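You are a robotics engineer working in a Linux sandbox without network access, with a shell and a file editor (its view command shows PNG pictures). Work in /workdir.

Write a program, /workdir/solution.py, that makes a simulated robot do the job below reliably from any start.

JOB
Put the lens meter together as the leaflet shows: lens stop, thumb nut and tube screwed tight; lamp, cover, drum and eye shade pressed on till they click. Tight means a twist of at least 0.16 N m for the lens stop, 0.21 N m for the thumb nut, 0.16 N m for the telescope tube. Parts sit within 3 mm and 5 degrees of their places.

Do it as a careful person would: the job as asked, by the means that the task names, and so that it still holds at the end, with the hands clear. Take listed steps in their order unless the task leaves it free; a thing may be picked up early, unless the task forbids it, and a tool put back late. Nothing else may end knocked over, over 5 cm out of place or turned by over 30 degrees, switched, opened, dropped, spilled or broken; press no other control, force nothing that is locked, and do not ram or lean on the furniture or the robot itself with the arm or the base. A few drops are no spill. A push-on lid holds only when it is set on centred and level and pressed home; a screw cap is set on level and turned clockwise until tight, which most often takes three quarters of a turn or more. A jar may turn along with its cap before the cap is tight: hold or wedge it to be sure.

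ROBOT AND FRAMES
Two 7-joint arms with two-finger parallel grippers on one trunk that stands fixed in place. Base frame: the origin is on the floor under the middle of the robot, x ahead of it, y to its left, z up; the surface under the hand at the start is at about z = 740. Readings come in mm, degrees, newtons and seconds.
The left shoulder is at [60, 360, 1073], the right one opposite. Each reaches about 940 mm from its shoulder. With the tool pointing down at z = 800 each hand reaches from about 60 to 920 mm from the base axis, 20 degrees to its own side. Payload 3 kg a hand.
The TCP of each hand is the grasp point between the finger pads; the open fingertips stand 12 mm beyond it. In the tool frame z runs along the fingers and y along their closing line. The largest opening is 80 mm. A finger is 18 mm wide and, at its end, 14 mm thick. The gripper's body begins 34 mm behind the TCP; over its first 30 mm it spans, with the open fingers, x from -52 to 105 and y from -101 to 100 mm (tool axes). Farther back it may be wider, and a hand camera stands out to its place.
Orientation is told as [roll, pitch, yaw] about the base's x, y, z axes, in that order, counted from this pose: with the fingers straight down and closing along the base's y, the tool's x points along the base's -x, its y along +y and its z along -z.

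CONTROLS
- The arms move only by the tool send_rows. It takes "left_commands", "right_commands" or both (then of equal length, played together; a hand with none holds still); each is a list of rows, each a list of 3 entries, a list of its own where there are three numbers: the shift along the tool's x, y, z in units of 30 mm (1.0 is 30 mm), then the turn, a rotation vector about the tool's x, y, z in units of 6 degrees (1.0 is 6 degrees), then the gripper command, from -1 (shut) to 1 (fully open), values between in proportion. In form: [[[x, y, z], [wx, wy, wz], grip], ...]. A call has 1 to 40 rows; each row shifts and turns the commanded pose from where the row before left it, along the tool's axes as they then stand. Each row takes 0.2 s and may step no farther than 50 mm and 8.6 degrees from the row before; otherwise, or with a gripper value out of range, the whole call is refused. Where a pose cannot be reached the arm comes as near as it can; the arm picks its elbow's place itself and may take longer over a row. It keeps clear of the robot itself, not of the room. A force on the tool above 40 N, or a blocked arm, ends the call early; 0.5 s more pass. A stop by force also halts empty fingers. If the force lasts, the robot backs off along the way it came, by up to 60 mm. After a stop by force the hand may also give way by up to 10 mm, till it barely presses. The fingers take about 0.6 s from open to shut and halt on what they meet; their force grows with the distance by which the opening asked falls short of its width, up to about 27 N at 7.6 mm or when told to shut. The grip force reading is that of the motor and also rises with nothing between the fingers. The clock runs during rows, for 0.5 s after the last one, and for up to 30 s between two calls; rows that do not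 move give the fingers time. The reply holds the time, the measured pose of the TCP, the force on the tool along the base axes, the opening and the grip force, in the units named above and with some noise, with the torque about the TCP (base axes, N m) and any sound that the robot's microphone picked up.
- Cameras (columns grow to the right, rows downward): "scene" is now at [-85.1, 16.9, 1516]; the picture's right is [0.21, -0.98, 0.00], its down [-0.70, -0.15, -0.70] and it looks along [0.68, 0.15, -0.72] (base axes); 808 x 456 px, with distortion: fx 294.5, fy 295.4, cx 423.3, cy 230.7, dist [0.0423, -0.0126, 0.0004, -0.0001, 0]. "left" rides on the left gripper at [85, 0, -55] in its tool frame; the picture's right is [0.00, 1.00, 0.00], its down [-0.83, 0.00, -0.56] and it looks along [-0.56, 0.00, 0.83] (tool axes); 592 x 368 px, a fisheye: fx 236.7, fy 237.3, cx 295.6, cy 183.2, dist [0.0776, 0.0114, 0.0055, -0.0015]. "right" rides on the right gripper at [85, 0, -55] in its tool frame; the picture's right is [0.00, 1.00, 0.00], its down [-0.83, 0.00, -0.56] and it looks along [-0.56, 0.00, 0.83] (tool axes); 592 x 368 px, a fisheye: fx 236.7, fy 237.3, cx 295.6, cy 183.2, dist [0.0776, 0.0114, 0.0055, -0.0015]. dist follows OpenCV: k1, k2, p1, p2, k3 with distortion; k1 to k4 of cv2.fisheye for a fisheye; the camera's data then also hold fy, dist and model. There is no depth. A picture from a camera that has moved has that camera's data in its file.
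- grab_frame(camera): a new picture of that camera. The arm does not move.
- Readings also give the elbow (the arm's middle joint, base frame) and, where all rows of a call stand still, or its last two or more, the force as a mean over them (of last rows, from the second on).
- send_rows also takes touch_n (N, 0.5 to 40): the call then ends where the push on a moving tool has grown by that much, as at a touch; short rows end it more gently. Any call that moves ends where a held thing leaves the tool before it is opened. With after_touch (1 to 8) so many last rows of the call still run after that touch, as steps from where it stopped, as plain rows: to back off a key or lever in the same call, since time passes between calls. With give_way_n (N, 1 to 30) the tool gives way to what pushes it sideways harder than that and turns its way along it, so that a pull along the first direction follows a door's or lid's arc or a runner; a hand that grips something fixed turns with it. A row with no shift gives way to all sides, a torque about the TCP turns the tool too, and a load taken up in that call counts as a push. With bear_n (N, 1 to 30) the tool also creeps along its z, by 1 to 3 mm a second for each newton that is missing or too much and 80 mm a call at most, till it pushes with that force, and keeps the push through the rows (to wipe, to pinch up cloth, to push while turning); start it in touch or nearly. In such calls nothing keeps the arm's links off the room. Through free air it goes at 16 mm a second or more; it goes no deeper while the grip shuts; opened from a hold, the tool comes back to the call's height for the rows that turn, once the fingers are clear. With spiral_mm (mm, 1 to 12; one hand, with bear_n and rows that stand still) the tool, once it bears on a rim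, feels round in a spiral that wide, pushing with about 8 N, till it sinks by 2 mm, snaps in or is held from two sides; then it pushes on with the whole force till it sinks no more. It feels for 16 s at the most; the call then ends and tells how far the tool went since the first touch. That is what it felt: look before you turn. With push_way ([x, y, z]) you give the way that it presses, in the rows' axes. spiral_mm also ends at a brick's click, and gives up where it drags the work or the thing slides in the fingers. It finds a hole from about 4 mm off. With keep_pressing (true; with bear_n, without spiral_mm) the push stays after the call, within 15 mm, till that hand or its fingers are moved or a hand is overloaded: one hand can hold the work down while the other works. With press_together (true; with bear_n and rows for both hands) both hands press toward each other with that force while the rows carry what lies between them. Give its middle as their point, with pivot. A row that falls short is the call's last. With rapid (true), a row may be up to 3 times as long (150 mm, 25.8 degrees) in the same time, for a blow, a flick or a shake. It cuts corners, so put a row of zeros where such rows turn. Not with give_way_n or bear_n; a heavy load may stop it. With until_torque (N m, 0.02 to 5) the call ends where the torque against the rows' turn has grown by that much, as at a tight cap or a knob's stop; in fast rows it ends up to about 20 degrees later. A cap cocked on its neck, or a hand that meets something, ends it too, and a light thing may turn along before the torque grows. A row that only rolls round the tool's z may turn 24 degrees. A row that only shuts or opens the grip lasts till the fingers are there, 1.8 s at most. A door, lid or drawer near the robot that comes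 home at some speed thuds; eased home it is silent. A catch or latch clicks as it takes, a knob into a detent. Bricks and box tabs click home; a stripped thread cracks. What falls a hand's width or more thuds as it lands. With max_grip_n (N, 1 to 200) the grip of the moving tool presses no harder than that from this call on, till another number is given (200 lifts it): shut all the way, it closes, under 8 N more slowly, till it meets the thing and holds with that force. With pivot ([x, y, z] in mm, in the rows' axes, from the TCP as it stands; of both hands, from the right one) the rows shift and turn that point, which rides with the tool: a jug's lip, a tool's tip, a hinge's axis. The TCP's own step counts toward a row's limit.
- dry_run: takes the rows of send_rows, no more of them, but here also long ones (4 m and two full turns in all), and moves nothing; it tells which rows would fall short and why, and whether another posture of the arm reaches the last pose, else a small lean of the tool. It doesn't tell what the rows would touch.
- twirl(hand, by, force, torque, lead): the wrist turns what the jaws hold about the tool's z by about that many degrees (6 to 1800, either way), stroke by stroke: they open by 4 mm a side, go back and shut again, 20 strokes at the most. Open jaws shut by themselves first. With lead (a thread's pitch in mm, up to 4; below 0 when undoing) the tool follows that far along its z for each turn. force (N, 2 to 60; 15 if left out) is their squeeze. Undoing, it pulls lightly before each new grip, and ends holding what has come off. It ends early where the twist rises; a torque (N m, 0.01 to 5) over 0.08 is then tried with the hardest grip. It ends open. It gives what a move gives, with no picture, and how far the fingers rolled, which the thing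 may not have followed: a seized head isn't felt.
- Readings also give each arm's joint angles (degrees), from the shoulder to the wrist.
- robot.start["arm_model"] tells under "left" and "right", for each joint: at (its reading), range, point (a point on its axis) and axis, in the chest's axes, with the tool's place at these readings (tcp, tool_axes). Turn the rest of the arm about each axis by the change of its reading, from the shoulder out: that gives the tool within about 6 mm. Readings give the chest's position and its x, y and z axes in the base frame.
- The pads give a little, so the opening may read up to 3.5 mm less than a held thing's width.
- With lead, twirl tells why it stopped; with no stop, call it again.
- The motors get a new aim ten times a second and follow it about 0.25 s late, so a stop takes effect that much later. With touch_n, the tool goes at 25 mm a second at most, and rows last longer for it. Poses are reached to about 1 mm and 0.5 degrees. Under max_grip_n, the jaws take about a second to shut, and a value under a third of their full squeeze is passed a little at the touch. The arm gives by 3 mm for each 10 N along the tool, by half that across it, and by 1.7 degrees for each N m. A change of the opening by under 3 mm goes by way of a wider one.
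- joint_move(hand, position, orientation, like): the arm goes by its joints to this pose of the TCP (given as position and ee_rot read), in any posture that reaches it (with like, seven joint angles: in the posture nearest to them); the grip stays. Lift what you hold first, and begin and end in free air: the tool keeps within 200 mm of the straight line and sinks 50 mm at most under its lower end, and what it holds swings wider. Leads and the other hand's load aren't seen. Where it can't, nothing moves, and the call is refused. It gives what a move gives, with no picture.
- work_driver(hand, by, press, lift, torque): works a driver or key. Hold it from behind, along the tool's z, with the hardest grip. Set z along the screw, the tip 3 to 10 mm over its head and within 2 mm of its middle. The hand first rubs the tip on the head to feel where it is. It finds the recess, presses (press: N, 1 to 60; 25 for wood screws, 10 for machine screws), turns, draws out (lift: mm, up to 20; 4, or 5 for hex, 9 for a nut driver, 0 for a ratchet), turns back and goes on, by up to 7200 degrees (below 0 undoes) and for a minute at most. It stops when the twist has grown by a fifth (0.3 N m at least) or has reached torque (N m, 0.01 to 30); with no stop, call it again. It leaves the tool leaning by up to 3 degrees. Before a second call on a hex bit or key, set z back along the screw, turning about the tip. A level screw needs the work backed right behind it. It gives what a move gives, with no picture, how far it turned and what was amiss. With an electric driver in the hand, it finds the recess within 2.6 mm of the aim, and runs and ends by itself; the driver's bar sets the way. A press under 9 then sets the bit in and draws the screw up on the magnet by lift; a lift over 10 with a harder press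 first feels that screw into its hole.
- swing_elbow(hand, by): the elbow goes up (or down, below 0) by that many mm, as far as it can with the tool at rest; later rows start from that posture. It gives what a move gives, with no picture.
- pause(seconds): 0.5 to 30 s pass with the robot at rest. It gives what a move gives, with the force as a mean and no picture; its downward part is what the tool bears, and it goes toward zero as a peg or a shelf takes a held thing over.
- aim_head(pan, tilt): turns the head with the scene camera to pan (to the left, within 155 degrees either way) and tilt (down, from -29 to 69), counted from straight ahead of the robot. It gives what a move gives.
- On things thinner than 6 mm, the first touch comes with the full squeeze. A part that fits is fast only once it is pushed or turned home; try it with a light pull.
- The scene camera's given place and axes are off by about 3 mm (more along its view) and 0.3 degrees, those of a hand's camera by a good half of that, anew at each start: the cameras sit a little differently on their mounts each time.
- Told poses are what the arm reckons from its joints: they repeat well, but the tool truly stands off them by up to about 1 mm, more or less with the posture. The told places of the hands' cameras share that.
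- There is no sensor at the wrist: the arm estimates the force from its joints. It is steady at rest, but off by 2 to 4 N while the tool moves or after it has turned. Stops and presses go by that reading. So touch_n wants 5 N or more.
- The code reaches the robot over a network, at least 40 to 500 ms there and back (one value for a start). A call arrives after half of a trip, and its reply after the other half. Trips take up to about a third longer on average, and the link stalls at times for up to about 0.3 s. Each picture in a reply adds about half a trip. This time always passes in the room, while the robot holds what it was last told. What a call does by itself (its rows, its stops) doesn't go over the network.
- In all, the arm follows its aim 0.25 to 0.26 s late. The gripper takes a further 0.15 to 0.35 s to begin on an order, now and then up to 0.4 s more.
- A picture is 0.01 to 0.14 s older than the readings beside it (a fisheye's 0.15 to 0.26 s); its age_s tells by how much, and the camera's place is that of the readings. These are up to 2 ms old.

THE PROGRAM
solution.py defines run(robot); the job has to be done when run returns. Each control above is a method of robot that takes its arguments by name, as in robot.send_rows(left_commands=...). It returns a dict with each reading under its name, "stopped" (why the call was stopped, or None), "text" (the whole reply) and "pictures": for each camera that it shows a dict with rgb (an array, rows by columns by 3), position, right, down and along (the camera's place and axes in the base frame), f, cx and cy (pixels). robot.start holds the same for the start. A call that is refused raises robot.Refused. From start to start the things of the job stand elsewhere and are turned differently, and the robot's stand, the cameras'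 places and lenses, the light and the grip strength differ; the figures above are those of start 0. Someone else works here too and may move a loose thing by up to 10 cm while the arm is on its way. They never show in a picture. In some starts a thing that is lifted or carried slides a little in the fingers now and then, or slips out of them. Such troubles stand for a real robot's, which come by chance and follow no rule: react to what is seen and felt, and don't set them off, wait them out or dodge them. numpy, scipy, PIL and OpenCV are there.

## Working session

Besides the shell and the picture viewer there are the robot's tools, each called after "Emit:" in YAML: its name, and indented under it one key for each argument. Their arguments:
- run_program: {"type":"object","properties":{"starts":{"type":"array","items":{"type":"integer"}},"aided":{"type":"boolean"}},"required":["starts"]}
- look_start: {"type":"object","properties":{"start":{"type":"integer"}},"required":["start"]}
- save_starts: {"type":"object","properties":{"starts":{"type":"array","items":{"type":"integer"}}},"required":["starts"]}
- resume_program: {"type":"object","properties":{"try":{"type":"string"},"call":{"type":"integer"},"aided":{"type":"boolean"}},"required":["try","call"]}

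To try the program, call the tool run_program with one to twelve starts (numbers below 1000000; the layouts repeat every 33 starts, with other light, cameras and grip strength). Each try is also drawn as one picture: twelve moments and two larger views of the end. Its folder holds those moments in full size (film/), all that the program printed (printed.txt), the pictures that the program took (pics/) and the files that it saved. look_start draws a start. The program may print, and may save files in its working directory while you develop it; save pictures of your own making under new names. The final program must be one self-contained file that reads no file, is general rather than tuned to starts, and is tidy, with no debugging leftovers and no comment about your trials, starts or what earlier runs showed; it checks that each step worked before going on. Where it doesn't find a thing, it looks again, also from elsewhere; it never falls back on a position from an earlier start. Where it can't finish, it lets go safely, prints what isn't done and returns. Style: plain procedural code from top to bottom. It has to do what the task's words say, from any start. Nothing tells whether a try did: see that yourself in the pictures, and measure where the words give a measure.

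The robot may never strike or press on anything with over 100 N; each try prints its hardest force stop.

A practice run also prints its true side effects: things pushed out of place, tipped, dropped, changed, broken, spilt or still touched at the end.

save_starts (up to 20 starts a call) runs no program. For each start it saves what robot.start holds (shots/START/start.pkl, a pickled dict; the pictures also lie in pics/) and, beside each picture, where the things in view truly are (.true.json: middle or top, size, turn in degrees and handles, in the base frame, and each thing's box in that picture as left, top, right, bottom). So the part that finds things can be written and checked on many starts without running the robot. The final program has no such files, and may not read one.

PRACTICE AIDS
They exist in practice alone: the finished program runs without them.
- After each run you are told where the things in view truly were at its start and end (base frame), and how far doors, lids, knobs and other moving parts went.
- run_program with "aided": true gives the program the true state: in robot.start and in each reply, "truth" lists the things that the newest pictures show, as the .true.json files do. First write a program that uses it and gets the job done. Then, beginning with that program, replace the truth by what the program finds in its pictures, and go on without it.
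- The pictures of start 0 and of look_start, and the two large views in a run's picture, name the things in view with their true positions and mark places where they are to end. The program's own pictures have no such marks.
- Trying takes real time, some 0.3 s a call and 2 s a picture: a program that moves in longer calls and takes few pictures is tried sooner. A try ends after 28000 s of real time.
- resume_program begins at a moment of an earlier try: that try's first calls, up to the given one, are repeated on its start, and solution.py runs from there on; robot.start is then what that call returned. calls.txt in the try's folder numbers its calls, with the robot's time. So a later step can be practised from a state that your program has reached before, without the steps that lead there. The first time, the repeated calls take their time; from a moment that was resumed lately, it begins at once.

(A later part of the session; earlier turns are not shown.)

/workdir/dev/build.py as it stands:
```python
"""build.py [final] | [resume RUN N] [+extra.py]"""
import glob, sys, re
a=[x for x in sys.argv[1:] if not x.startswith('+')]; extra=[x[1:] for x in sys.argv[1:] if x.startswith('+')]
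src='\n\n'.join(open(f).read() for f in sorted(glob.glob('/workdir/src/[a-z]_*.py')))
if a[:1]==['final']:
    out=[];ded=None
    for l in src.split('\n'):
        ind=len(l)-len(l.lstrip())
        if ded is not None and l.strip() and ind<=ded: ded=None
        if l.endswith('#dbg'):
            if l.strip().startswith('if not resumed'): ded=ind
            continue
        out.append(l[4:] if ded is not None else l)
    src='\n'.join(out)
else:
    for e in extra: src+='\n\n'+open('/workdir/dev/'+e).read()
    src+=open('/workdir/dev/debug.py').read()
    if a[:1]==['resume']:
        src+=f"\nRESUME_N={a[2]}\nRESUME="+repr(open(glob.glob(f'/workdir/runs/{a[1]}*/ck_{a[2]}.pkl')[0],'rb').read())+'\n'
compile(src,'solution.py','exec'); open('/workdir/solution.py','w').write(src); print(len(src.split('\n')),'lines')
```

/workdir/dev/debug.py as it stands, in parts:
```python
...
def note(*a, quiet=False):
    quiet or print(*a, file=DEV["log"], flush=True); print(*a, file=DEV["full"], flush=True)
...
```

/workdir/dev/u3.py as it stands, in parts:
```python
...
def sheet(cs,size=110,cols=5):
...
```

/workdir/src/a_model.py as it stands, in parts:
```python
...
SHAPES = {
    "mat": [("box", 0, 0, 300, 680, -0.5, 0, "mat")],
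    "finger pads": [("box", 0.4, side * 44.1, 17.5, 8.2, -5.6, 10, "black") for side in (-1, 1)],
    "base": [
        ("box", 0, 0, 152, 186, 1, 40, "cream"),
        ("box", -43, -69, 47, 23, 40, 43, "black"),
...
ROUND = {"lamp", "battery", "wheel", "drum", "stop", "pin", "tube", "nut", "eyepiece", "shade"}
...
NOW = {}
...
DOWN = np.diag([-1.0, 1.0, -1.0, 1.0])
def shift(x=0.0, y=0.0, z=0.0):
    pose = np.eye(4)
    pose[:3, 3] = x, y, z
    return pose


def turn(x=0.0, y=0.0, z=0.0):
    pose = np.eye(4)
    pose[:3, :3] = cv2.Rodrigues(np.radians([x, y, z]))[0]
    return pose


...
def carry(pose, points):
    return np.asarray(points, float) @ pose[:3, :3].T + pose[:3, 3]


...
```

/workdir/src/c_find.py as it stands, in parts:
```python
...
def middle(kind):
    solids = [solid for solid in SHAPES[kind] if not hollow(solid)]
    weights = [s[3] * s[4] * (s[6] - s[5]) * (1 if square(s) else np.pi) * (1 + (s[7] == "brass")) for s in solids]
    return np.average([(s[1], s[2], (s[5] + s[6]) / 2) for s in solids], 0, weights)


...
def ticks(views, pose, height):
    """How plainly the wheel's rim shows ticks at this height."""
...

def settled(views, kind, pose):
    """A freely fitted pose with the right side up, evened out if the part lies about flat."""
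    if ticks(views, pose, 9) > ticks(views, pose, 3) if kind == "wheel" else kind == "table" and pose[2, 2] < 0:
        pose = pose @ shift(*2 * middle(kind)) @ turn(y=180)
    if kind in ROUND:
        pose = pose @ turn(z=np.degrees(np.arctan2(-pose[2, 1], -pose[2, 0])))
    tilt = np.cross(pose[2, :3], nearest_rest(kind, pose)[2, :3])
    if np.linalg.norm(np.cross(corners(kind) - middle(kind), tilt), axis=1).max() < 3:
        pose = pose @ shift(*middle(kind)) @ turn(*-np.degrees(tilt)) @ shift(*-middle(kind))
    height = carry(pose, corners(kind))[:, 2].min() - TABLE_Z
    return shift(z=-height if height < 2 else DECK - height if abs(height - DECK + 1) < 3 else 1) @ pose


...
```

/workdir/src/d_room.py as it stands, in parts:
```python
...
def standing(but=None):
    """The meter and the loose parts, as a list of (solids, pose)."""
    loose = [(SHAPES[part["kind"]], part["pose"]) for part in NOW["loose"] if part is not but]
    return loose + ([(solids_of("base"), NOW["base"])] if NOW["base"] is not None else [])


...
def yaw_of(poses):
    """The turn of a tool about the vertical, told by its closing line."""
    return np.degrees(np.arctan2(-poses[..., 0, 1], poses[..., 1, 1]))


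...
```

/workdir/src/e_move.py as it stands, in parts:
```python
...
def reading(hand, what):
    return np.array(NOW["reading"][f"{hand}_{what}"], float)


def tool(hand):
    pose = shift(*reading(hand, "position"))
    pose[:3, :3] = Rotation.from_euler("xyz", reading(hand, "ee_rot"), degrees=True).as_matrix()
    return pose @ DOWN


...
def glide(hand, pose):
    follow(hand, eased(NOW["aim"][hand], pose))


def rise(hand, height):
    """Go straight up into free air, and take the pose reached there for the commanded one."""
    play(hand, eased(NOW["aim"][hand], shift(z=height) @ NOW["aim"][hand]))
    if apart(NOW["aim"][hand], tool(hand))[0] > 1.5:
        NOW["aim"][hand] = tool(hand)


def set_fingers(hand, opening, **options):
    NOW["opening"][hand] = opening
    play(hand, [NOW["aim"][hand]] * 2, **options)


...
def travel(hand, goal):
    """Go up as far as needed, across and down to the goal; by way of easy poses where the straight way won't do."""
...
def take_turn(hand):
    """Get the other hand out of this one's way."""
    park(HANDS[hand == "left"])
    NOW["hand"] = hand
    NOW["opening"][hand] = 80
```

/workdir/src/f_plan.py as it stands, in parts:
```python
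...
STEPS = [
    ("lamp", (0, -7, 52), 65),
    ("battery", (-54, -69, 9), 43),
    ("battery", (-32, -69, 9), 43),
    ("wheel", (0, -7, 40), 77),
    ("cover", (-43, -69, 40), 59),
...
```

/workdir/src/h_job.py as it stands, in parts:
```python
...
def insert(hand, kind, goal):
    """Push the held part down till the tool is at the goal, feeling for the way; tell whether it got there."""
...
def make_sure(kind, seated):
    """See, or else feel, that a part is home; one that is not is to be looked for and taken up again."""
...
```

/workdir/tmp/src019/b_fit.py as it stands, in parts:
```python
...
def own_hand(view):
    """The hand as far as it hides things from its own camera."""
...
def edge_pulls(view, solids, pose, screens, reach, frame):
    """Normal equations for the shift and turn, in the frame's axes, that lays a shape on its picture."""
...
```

```bash
cd /workdir && cat dev/u2.py dev/u3.py dev/cases.py; cat tmp/t14.txt; tail -n +60 runs/mock7/log.txt | cut -c1-120 | head -60
```

```text
from cases import *
ALL=pickle.load(open('/workdir/tmp/cases.pkl','rb')); part=int(sys.argv[1]); out=[]; kinds=sys.argv[2:]
for r in RUNS[part::2]:
    V,S=load(r)
    for c in [c for c in ALL if c['run']==r and (not kinds or c['kind'] in kinds)]:
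        state(r,c['n']); NOW['placed']=None; k=c['kind']; wanted=lambda:[k]; import env; env.wanted=wanted; NOW['loose']=[p for p in NOW['loose'] if not p.get('fake')]
        vs=[V[n] for n in c['views']]; t=time.time()
        F=sorted(close_sightings(vs,c['points'][-1]),key=lambda e:-e[0])
        out.append(dict(c,F=[(s,P,taken(k,P)) for s,_,P in F],t=time.time()-t))
        pickle.dump(out,open(f'/workdir/tmp/u2_{part}.pkl','wb'))
from cases import *
U=pickle.load(open('/workdir/tmp/u2_0.pkl','rb'))+pickle.load(open('/workdir/tmp/u2_1.pkl','rb'))
def best(c): return ([f for f in c['F'] if not f[2]]+[(0,None,0)])[0]
def sheet(cs,size=110,cols=5):
    ims=[]
    for r in sorted({c['run'] for c in cs}):
        V,S=load(r)
        for c in [c for c in cs if c['run']==r]:
            state(r,c['n']); s,P,_=best(c); k=c['kind']; p=c['points'][-1]; rr=np.linalg.norm(corners(k)-middle(k),axis=1).max()+8
            if c['views']: ims.append(lab(np.hstack([crop(V[n],p,rr,size,[(SHAPES[k],P)] if s and i else []) for i,n in enumerate(c['views'])]),f"{r[9:]} {c['n']} {k} {s:.2f} "+(f"{np.degrees(np.arccos(min(1,max(-1,P[2,2])))):.0f}" if s else '')))
    cv2.imwrite('/workdir/tmp/a.png',grid(ims,cols))
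from env import *
import re
def cases(run):
    out=[];c=None
    for l in open(f'/workdir/runs/{run}/log.txt'):
        w=l.split()
        if l.startswith('CASE'): c=dict(run=run,n=int(w[1]),kind=w[2],true=None,found=None,end=10**6,points=[]); out.append(c)
        elif c is None: continue
        elif l.startswith('TRUE') and 'array' in l: c['true']=np.array(eval(re.search(r'array\((\[.*?\])',l)[1]))
        elif l.startswith('  inspect') and c['end']>10**5: c['points'].append(np.array(l.split('[')[1].split(']')[0].split(),float))
        elif l.startswith('found '+c['kind']): c['found']=l[6:].strip()
        elif re.match(r'\w+ #\d+ t=',l) and c['end']>10**5: c['end']=int(w[1][1:])
    return out
RUNS=sorted(r.split('/')[-1] for r in glob.glob('/workdir/runs/018*'))
def close_views(V,c):
    p=c['points'][-1]; ns=[n for n in sorted(V) if c['n']<n<=c['end'] and dict.__getitem__(V,n)['width']>75]
    ns=[n for n in ns if np.linalg.norm(carry(inverse(dict.__getitem__(V,n)['tool']),p)[:2])<6]
    return [V[n] for n in ns[-3:]]
def crop(v,p,r,size,items=()):
    u=to_pixels(v,p); rr=r*v['f']/np.linalg.norm(eye_pose(v)[:3,3]-p); z=size/2/rr; M=np.array([[-z,0,size/2+z*u[0]],[0,-z,size/2+z*u[1]]])
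    im=cv2.warpAffine(np.uint8(v['rgb'])[...,::-1],M,(size,size),flags=cv2.INTER_CUBIC)
    for s,P in items:
        for q in outline(v,s,P,[own_hand(v),(solids_of('base'),NOW['base'])])[1]@M[:,:2].T+M[:,2]: cv2.circle(im,tuple((q*16).astype(int)),7,(255,0,255),-1,cv2.LINE_AA,4)
    return im
def centre(k,P): q=carry(P,corners(k)); return (q.min(0)+q.max(0))/2
0  13 s 
  base 0.86 [0.03 0.1  0.04] [-0.01 -0.02 -0.03]
    #107 touch; row's line {'heard': 'snap'}
  down [-0.05  0.01 -0.05]
  seated 0.93 0.93 1.0 [-0.7  0.  -2. ]
drum #111 t=158.2 left pitch 16->16 yaw -50->-61 w33 cost 3.7  
  above 0.95 [ 0.06 -0.03]
  near 0.96 [-0.03 -0.06]
  width 32.9 off [-0.01 -0.02 -0.  ] [ 0. -0. -0.]
    #122 the held thing left the tool 
SETBACK 122 the drum slipped
found base 0.78 [614.  61. 771.] 
     lead 0.91 drum [549.07 178.04 750.  ]
     lead 0.91 drum [549.08 178.05 750.  ]
     lead 0.6 drum [547.19 178.9  756.47]
  inspect [549.07 178.04 750.  ] 141
     maybe drum 0.95 [549. 178. 750.] 
     maybe drum 0.95 [549. 178. 750.] 
found drum 0.95 [549. 178. 750.] 
missing []
drum #150 t=215.2 right pitch -24->-24 yaw 102->119 w33 cost 3.2  
  above 0.93 [-0.03  0.01]
  near 0.95 [-0.04  0.03]
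  width 32.9 off [ 0.02 -0.01 -0.01] [ 0.01 -0.   -0.03]
  in hand 0.91 [0.01 0.   0.02] -0.0 32.9
  base 0.88 [0.02 0.   0.03] [ 0.   -0.01  0.02]
  down [-0.02  0.02 -7.02]
  press [ -0.02   0.02 -17.02]
  seated 0.54 0.54 1.0 [-0.7  0.  -3. ]
  tamp [-0.04  0.05 -8.21]
SETBACK 174 the drum is not home
found base 0.77 [614.  61. 771.] 
  inspect [592.94 116.15 800.01] 195
     maybe drum 0.93 [593. 116. 773.] 
     maybe drum 0.93 [593. 116. 773.] 
  inspect [549.18 178.05 750.  ] 206
     maybe drum 0.91 [593. 115. 773.] 
     maybe drum 0.91 [593. 115. 773.] 
  inspect [554.96  62.83 790.01] 217
     maybe drum 0.94 [594. 117. 773.] 
     maybe drum 0.94 [594. 117. 773.] 
  inspect [648.98 119.17 795.01] 227
     maybe drum 0.95 [592. 116. 773.] 
     maybe drum 0.91 [593. 116. 774.] up [-0.  0. -1.]
  inspect [651.92   3.1  795.01] 239
  inspect [637.95  61.35 885.01] 251
```

```bash
cd /workdir && sed -n 95,233p src/b_fit.py
```

```text
            nearer = (enter < leave) & (enter > 0) & (enter < depth)
            depth, which = np.where(nearer, enter, depth), np.where(nearer, met, which)
    return depth, which


def line_points(start, end, step):
    start, end = np.array(start, float), np.array(end, float)
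    count = max(1, int(np.linalg.norm(end - start) / step))
    along = (np.arange(count)[:, None] + 0.5) / count
    return np.c_[start + along * (end - start), np.tile(unit(end - start), (count, 1))]


def creases(solids, step):
    """Points along a shape's sharp edges, each followed by the edge's direction."""
    key = (tuple(solids), step)
    if key not in NOW["creases"]:
        found = []
        for solid in solids:
            _, x, y, a, b, bottom, top, _ = solid
            levels = [(b, top), (a, bottom)] if top - bottom > 1 else [(b, top)]
            if square(solid):
                corners = [(x + i * a / 2, y + j * b / 2) for i, j in ((-1, -1), (1, -1), (1, 1), (-1, 1))]
                for one, two in zip(corners, corners[1:] + corners[:1]):
                    found += [line_points((*one, z), (*two, z), step) for _, z in levels]
                    if top - bottom > 5:
                        found.append(line_points((*one, bottom), (*one, top), step))
                continue
            for radius, z in levels:
                t = np.linspace(0, 2 * np.pi, max(8, int(6.3 * radius / step)), endpoint=False)
                found.append(np.c_[x + radius * np.cos(t), y + radius * np.sin(t), z + 0 * t,
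                                   -np.sin(t), np.cos(t), 0 * t])
        NOW["creases"][key] = np.unique(np.vstack(found), axis=0)
    return NOW["creases"][key]


def flanks(solids, eye, step):
    """Like creases, for the lines where round solids turn away from the eye."""
    found = []
    for solid in solids:
        form, x, y, a, b, bottom, top, _ = solid
        east, north, up = eye - [x, y, bottom]
        lean = (a + (b - a) / (top - bottom) * up) / (np.hypot(east, north) + 1e-9)
        if form == "cone" and abs(lean) < 1:
            for side in (-1, 1):
                t = np.arctan2(north, east) + side * np.arccos(lean)
                found.append(line_points((x + a * np.cos(t), y + a * np.sin(t), bottom),
                                         (x + b * np.cos(t), y + b * np.sin(t), top), step))
    return found


def own_hand(view):
    """The hand as far as it hides things from its own camera."""
    solids = [("box", 0, 0, 50, 206, -110, -33, None)]
    for side in (-1, 1):
        solids.append(("box", 0, side * (view["width"] / 2 + 7.5), 20, 17, -12, 13, None))
        solids.append(("box", 0, side * (view["width"] / 2 + 17), 23, 22, -35, -6, None))
    return solids, view["tool"]


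def unhidden(view, points, screens):
    """Which points the camera sees past the screens, a list of (solids, pose)."""
    eye = eye_pose(view)[:3, 3]
    distance = np.linalg.norm(points - eye, axis=1)
    seen = in_picture(view, to_pixels(view, points))
    for solids, pose in screens:
        if seen.any():
            seen[seen] = cast(solids, pose, eye, unit(points[seen] - eye))[0] > distance[seen] - 0.4
    return seen


def outline(view, solids, pose, screens):
    """The edge points of a shape that a view shows, their pixels and their normals there.

    The last result is the share of the edges that the screens leave in sight.
    """
    eye = carry(inverse(pose), eye_pose(view)[:3, 3])
    step = float(np.clip(round(np.linalg.norm(eye) / 110), 1, 4))
    edges = np.vstack([creases(solids, step)] + flanks(solids, eye, step))
    distance = np.linalg.norm(edges[:, :3] - eye, axis=1)
    edges = edges[cast(solids, np.eye(4), eye, unit(edges[:, :3] - eye))[0] > distance - 0.4]
    seen = unhidden(view, carry(pose, edges[:, :3]), screens)
    edges = edges[seen]
    points = carry(pose, edges[:, :3])
    pixels = to_pixels(view, points)
    along = unit(to_pixels(view, carry(pose, edges[:, :3] + 0.1 * edges[:, 3:])) - pixels)
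    return points, pixels, along[:, ::-1] * [-1, 1], seen.sum() / max(1, len(seen))


# ---------------------------------------------------------------- fitting shapes to pictures


def nearest_edges(view, pixels, normals, reach):
    """Offset along each normal to the picture's edge there, and that edge's strength from 0 to 1."""
    steps = np.arange(-reach - 1, reach + 1.1, 0.25)
    lines = pixels[:, None] + normals[:, None] * steps[:, None]
    sideways = (normals[:, ::-1] * [-1, 1])[:, None]
    colours = sum(sample(view["rgb"], lines + side * sideways, cv2.INTER_CUBIC) for side in (-1, 0, 1)) / 3
    change = np.linalg.norm(colours[:, 6:] - colours[:, :-6], axis=2)
    before, middle, after = change[:, :-2], change[:, 1:-1], change[:, 2:]
    steps = steps[4:-4]
    merit = ((middle >= before) & (middle > after)) * middle * np.exp(-1.4 * (steps / reach) ** 2)
    at = np.arange(len(pixels)), merit.argmax(1)
    fine = 0.125 * (before[at] - after[at]) / (before[at] - 2 * middle[at] + after[at] - 1e-6)
    strength = np.clip((middle[at] - 9) / 30, 0, 1) * (merit[at] > 0)
    return steps[at[1]] + np.clip(fine, -0.2, 0.2), strength


def edge_pulls(view, solids, pose, screens, reach, frame):
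    """Normal equations for the shift and turn, in the frame's axes, that lays a shape on its picture."""
    points, pixels, normals, _ = outline(view, solids, pose, screens)
    if not len(points):
        return np.zeros((6, 6)), np.zeros(6), np.zeros(0)
    offsets, strength = nearest_edges(view, pixels, normals, reach)
    slopes = np.stack([((to_pixels(view, points + 0.05 * axis) - pixels) * normals).sum(1) / 0.05
                       for axis in frame[:3, :3].T], 1)
    slopes = np.c_[slopes, np.radians(np.cross(carry(inverse(frame), points), slopes))]
    weights = strength / (1 + (offsets / max(0.4, 0.7 * reach - 0.9)) ** 2)
    weighted = slopes.T * weights
    return weighted @ slopes, weighted @ offsets, np.minimum(1, 2 * strength) * (abs(offsets) < 0.9)


def fit(solids, pose, views, slack, reaches, frame=None, screens=()):
    """Lay a shape on the edges in the views; give its pose and the share of its edges found.

    slack tells how far it may shift along and turn about the axes of the frame.
    """
    frame = shift(*pose[:3, 3]) if frame is None else frame
    stiffness = np.diag(1 / np.maximum(slack, 1e-4) ** 2)
    moved, fitted, found = np.zeros(6), pose, []
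    for reach in reaches:
        matrix, vector, found = stiffness.copy(), -stiffness @ moved, [np.zeros(1)]
        for view in views:
            pulls = edge_pulls(view, solids, fitted, [own_hand(view), *screens], reach, frame)
            matrix, vector, found = matrix + pulls[0], vector + pulls[1], found + [pulls[2]]
        moved += np.linalg.solve(matrix, vector)
        fitted = frame @ shift(*moved[:3]) @ turn(*moved[3:]) @ inverse(frame) @ pose
    return fitted, np.concatenate(found).mean()
```

```bash
cd /workdir && pkill -f mock.py; cat dev/ed.py; python - <<'E'
import sys; sys.path.insert(0,'dev')
from ed import *
s=open('src/c_find.py').read()
old=s[s.index('def settled('):s.index('    if kind in ROUND:\n        pose = pose @ turn(z=np.degrees(np.arctan2(-pose[2, 1]')]
new='''def side_shown(views, kind, pose):
    """For a part whose outline is the same upside down: how much speaks for this side being up."""
    if kind == "wheel":
        return ticks(views, pose, 3) * (1 + 0.15 * pose[2, 2])
    if kind == "table":
        return pose[2, 2]
    return sum((edge_pulls(view, SHAPES[kind], pose, [own_hand(view), *standing()], 1.5, pose)[2] - 0.25).sum()
               for view in views)


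def settled(views, kind, pose):
    """A freely fitted pose with the right side up, evened out if the part lies about flat."""
    if kind in ("wheel", "cover", "drum", "table"):
        pose = max(pose, pose @ shift(*2 * middle(kind)) @ turn(y=180), key=lambda one: side_shown(views, kind, one))
'''
open('src/c_find.py','w').write(s.replace(old,new))
E
cd dev; time OMP_NUM_THREADS=1 python u2.py 0 drum cover pad; cat ../tmp/t14.txt
```

```text
def sub(f,a,b):
    f='/workdir/src/'+f; s=open(f).read(); assert s.count(a)==1,(f,a,s.count(a)); open(f,'w').write(s.replace(a,b))
def span(f,a,z,b):
    "replace from a up to (not including) z"
    f='/workdir/src/'+f; s=open(f).read(); i=s.index(a); j=s.index(z,i+1) if z else len(s); open(f,'w').write(s[:i]+b+s[j:])
0  13 s 
1  16 s 
2  12 s 
3  12 s 
4  12 s ['nut']
5  13 s 
6 pad:r24>24VIA(10) 16 s 
7  14 s ['tube']
8 pad:l8>8VIA(23) 13 s 
9 tab:l16>16(11) 13 s 
10 cov:r24>24(9) 13 s ['battery']
11 dru:r-16>-16VIA(21) pin:l-58>-58VIA[ 0. -0. 25.](17) 31 s 
12  15 s 
13  15 s ['nut']
14 pad:l-49>-49VIA(17) 14 s 
15  12 s ['nut']
16  14 s ['nut']
17  14 s 
18 arm:r24>24VIA(10) 14 s ['nut']
real	4m9.082s
user	4m5.815s
sys	0m0.240s
```

```bash
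cd /workdir/dev; time OMP_NUM_THREADS=1 python u2.py 1 drum cover pad; cat > _t.py <<'E'
from u3 import *
sheet([c for c in U if c['kind'] in('drum','cover')],120,4)
E
python _t.py; cat ../tmp/t14.txt
```

```text
0  13 s 
1  16 s 
2  12 s 
3  12 s 
4  12 s ['nut']
5  13 s 
6 pad:r24>24VIA(10) 16 s 
7  14 s ['tube']
8 pad:l8>8VIA(23) 13 s 
9 tab:l16>16(11) 13 s 
10 cov:r24>24(9) 13 s ['battery']
11 dru:r-16>-16VIA(21) pin:l-58>-58VIA[ 0. -0. 25.](17) 31 s 
12  15 s 
13  15 s ['nut']
14 pad:l-49>-49VIA(17) 14 s 
15  12 s ['nut']
16  14 s ['nut']
17  14 s 
18 arm:r24>24VIA(10) 14 s ['nut']
19 tab:l-0>-0VIA(12) 14 s 
20  13 s ['nut', 'tube', 'shade']
21 bat:r32>32VIA[-16.   0.   0.](20) dru:l-49>-49VIA(14) tab:l-0>-0VIA[-16.   0.  -0.](14) 32 s 
22 arm:r-8>-8VIA(10) 13 s 
23  11 s ['nut', 'tube', 'shade']
24  11 s ['nut', 'tube', 'shade']
25 pin:r-0>-0VIA[32. -0.  0.](27) 24 s ['nut', 'tube', 'shade']
26 tab:l-16>-16(9) 11 s ['nut', 'tube', 'shade']
27  11 s ['nut', 'tube', 'shade']
28 tab:l-16>-16(11) 13 s 
29 tab:l-0>-0VIA[-24.   0.  -0.](20) pin:r-0>-0VIA[24. -0. -0.](10) 29 s 
30 tab:l0>-0VIA[8. 0. 0.](15) 13 s 
31  11 s 
32  10 s ['nut', 'tube', 'shade']
real	3m42.499s
user	3m40.537s
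sys	0m0.211s
```

View /workdir/tmp/a.png

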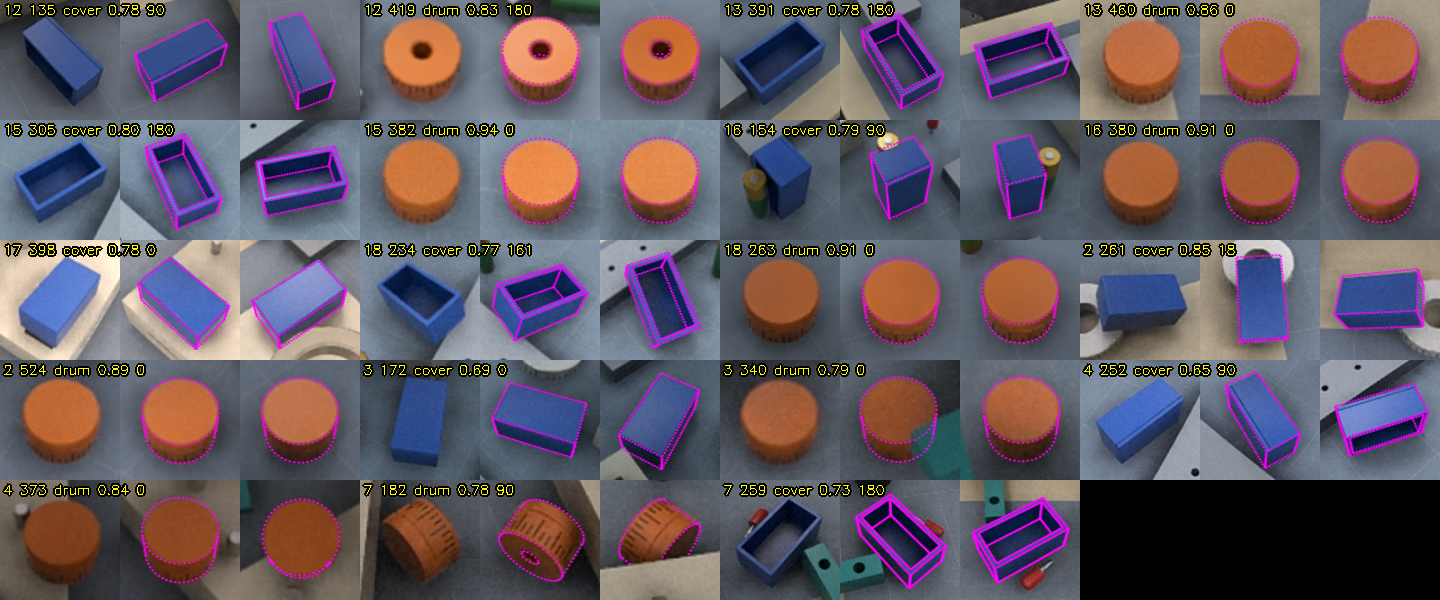

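```bash
cd /workdir && cat > dev/x6.py <<'E'
_assemble = assemble
def assemble():
    _assemble()
    note("RESULT0", NOW["undone"]); print("job part over", NOW["undone"])
    kind, seat, entry = STEPS[-1]
    rng = np.random.default_rng(int(abs(NOW["base"][:2, 3]).sum() * 10))
    NOW["fitted"].pop(); hand = NOW["hand"]; yaw0 = yaw_of(tool(hand)); lost = 0
    for i in range(50):
        dz, lean, force = rng.choice([-1, 0, 0, 2, 4, 6]), rng.choice([0, 8, 16]), rng.choice([200, 200, 8])
        z = 2.5 + 12 * np.cos(np.radians(lean)) + 9 * np.sin(np.radians(lean)) + dz
        grip = shift(*carry(NOW["base"], seat)) @ shift(*rng.uniform(-0.5, 0.5, 2), z) @ turn(z=yaw0 + rng.uniform(-15, 15)) @ turn(y=-lean) @ DOWN
        NOW["opening"][hand] = 48
        glide(hand, grip); NOW["heard"] = ""
        set_fingers(hand, 0, max_grip_n=int(force)); w = reading(hand, "gripper_width"); a = NOW["heard"].strip(); NOW["heard"] = ""
        set_fingers(hand, w + 8, max_grip_n=200)
        note("CYCLE", dz, lean, force, w, repr(a), repr(NOW["heard"].strip()))
        if "pop" in a + NOW["heard"]:
            rise(hand, 40)
            try:
                make_sure(kind, shift(*seat))
            except Setback:
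                lost += 1; note("FLUNG"); _assemble(); NOW["fitted"].pop()
                if lost > 1: break
            take_turn(hand); travel(hand, shift(z=30) @ grip)
    rise(hand, 40); NOW["fitted"].append((kind, seat))
E
python dev/build.py +x6.py; cp -r src tmp/src020
```

```text
2107 lines
```

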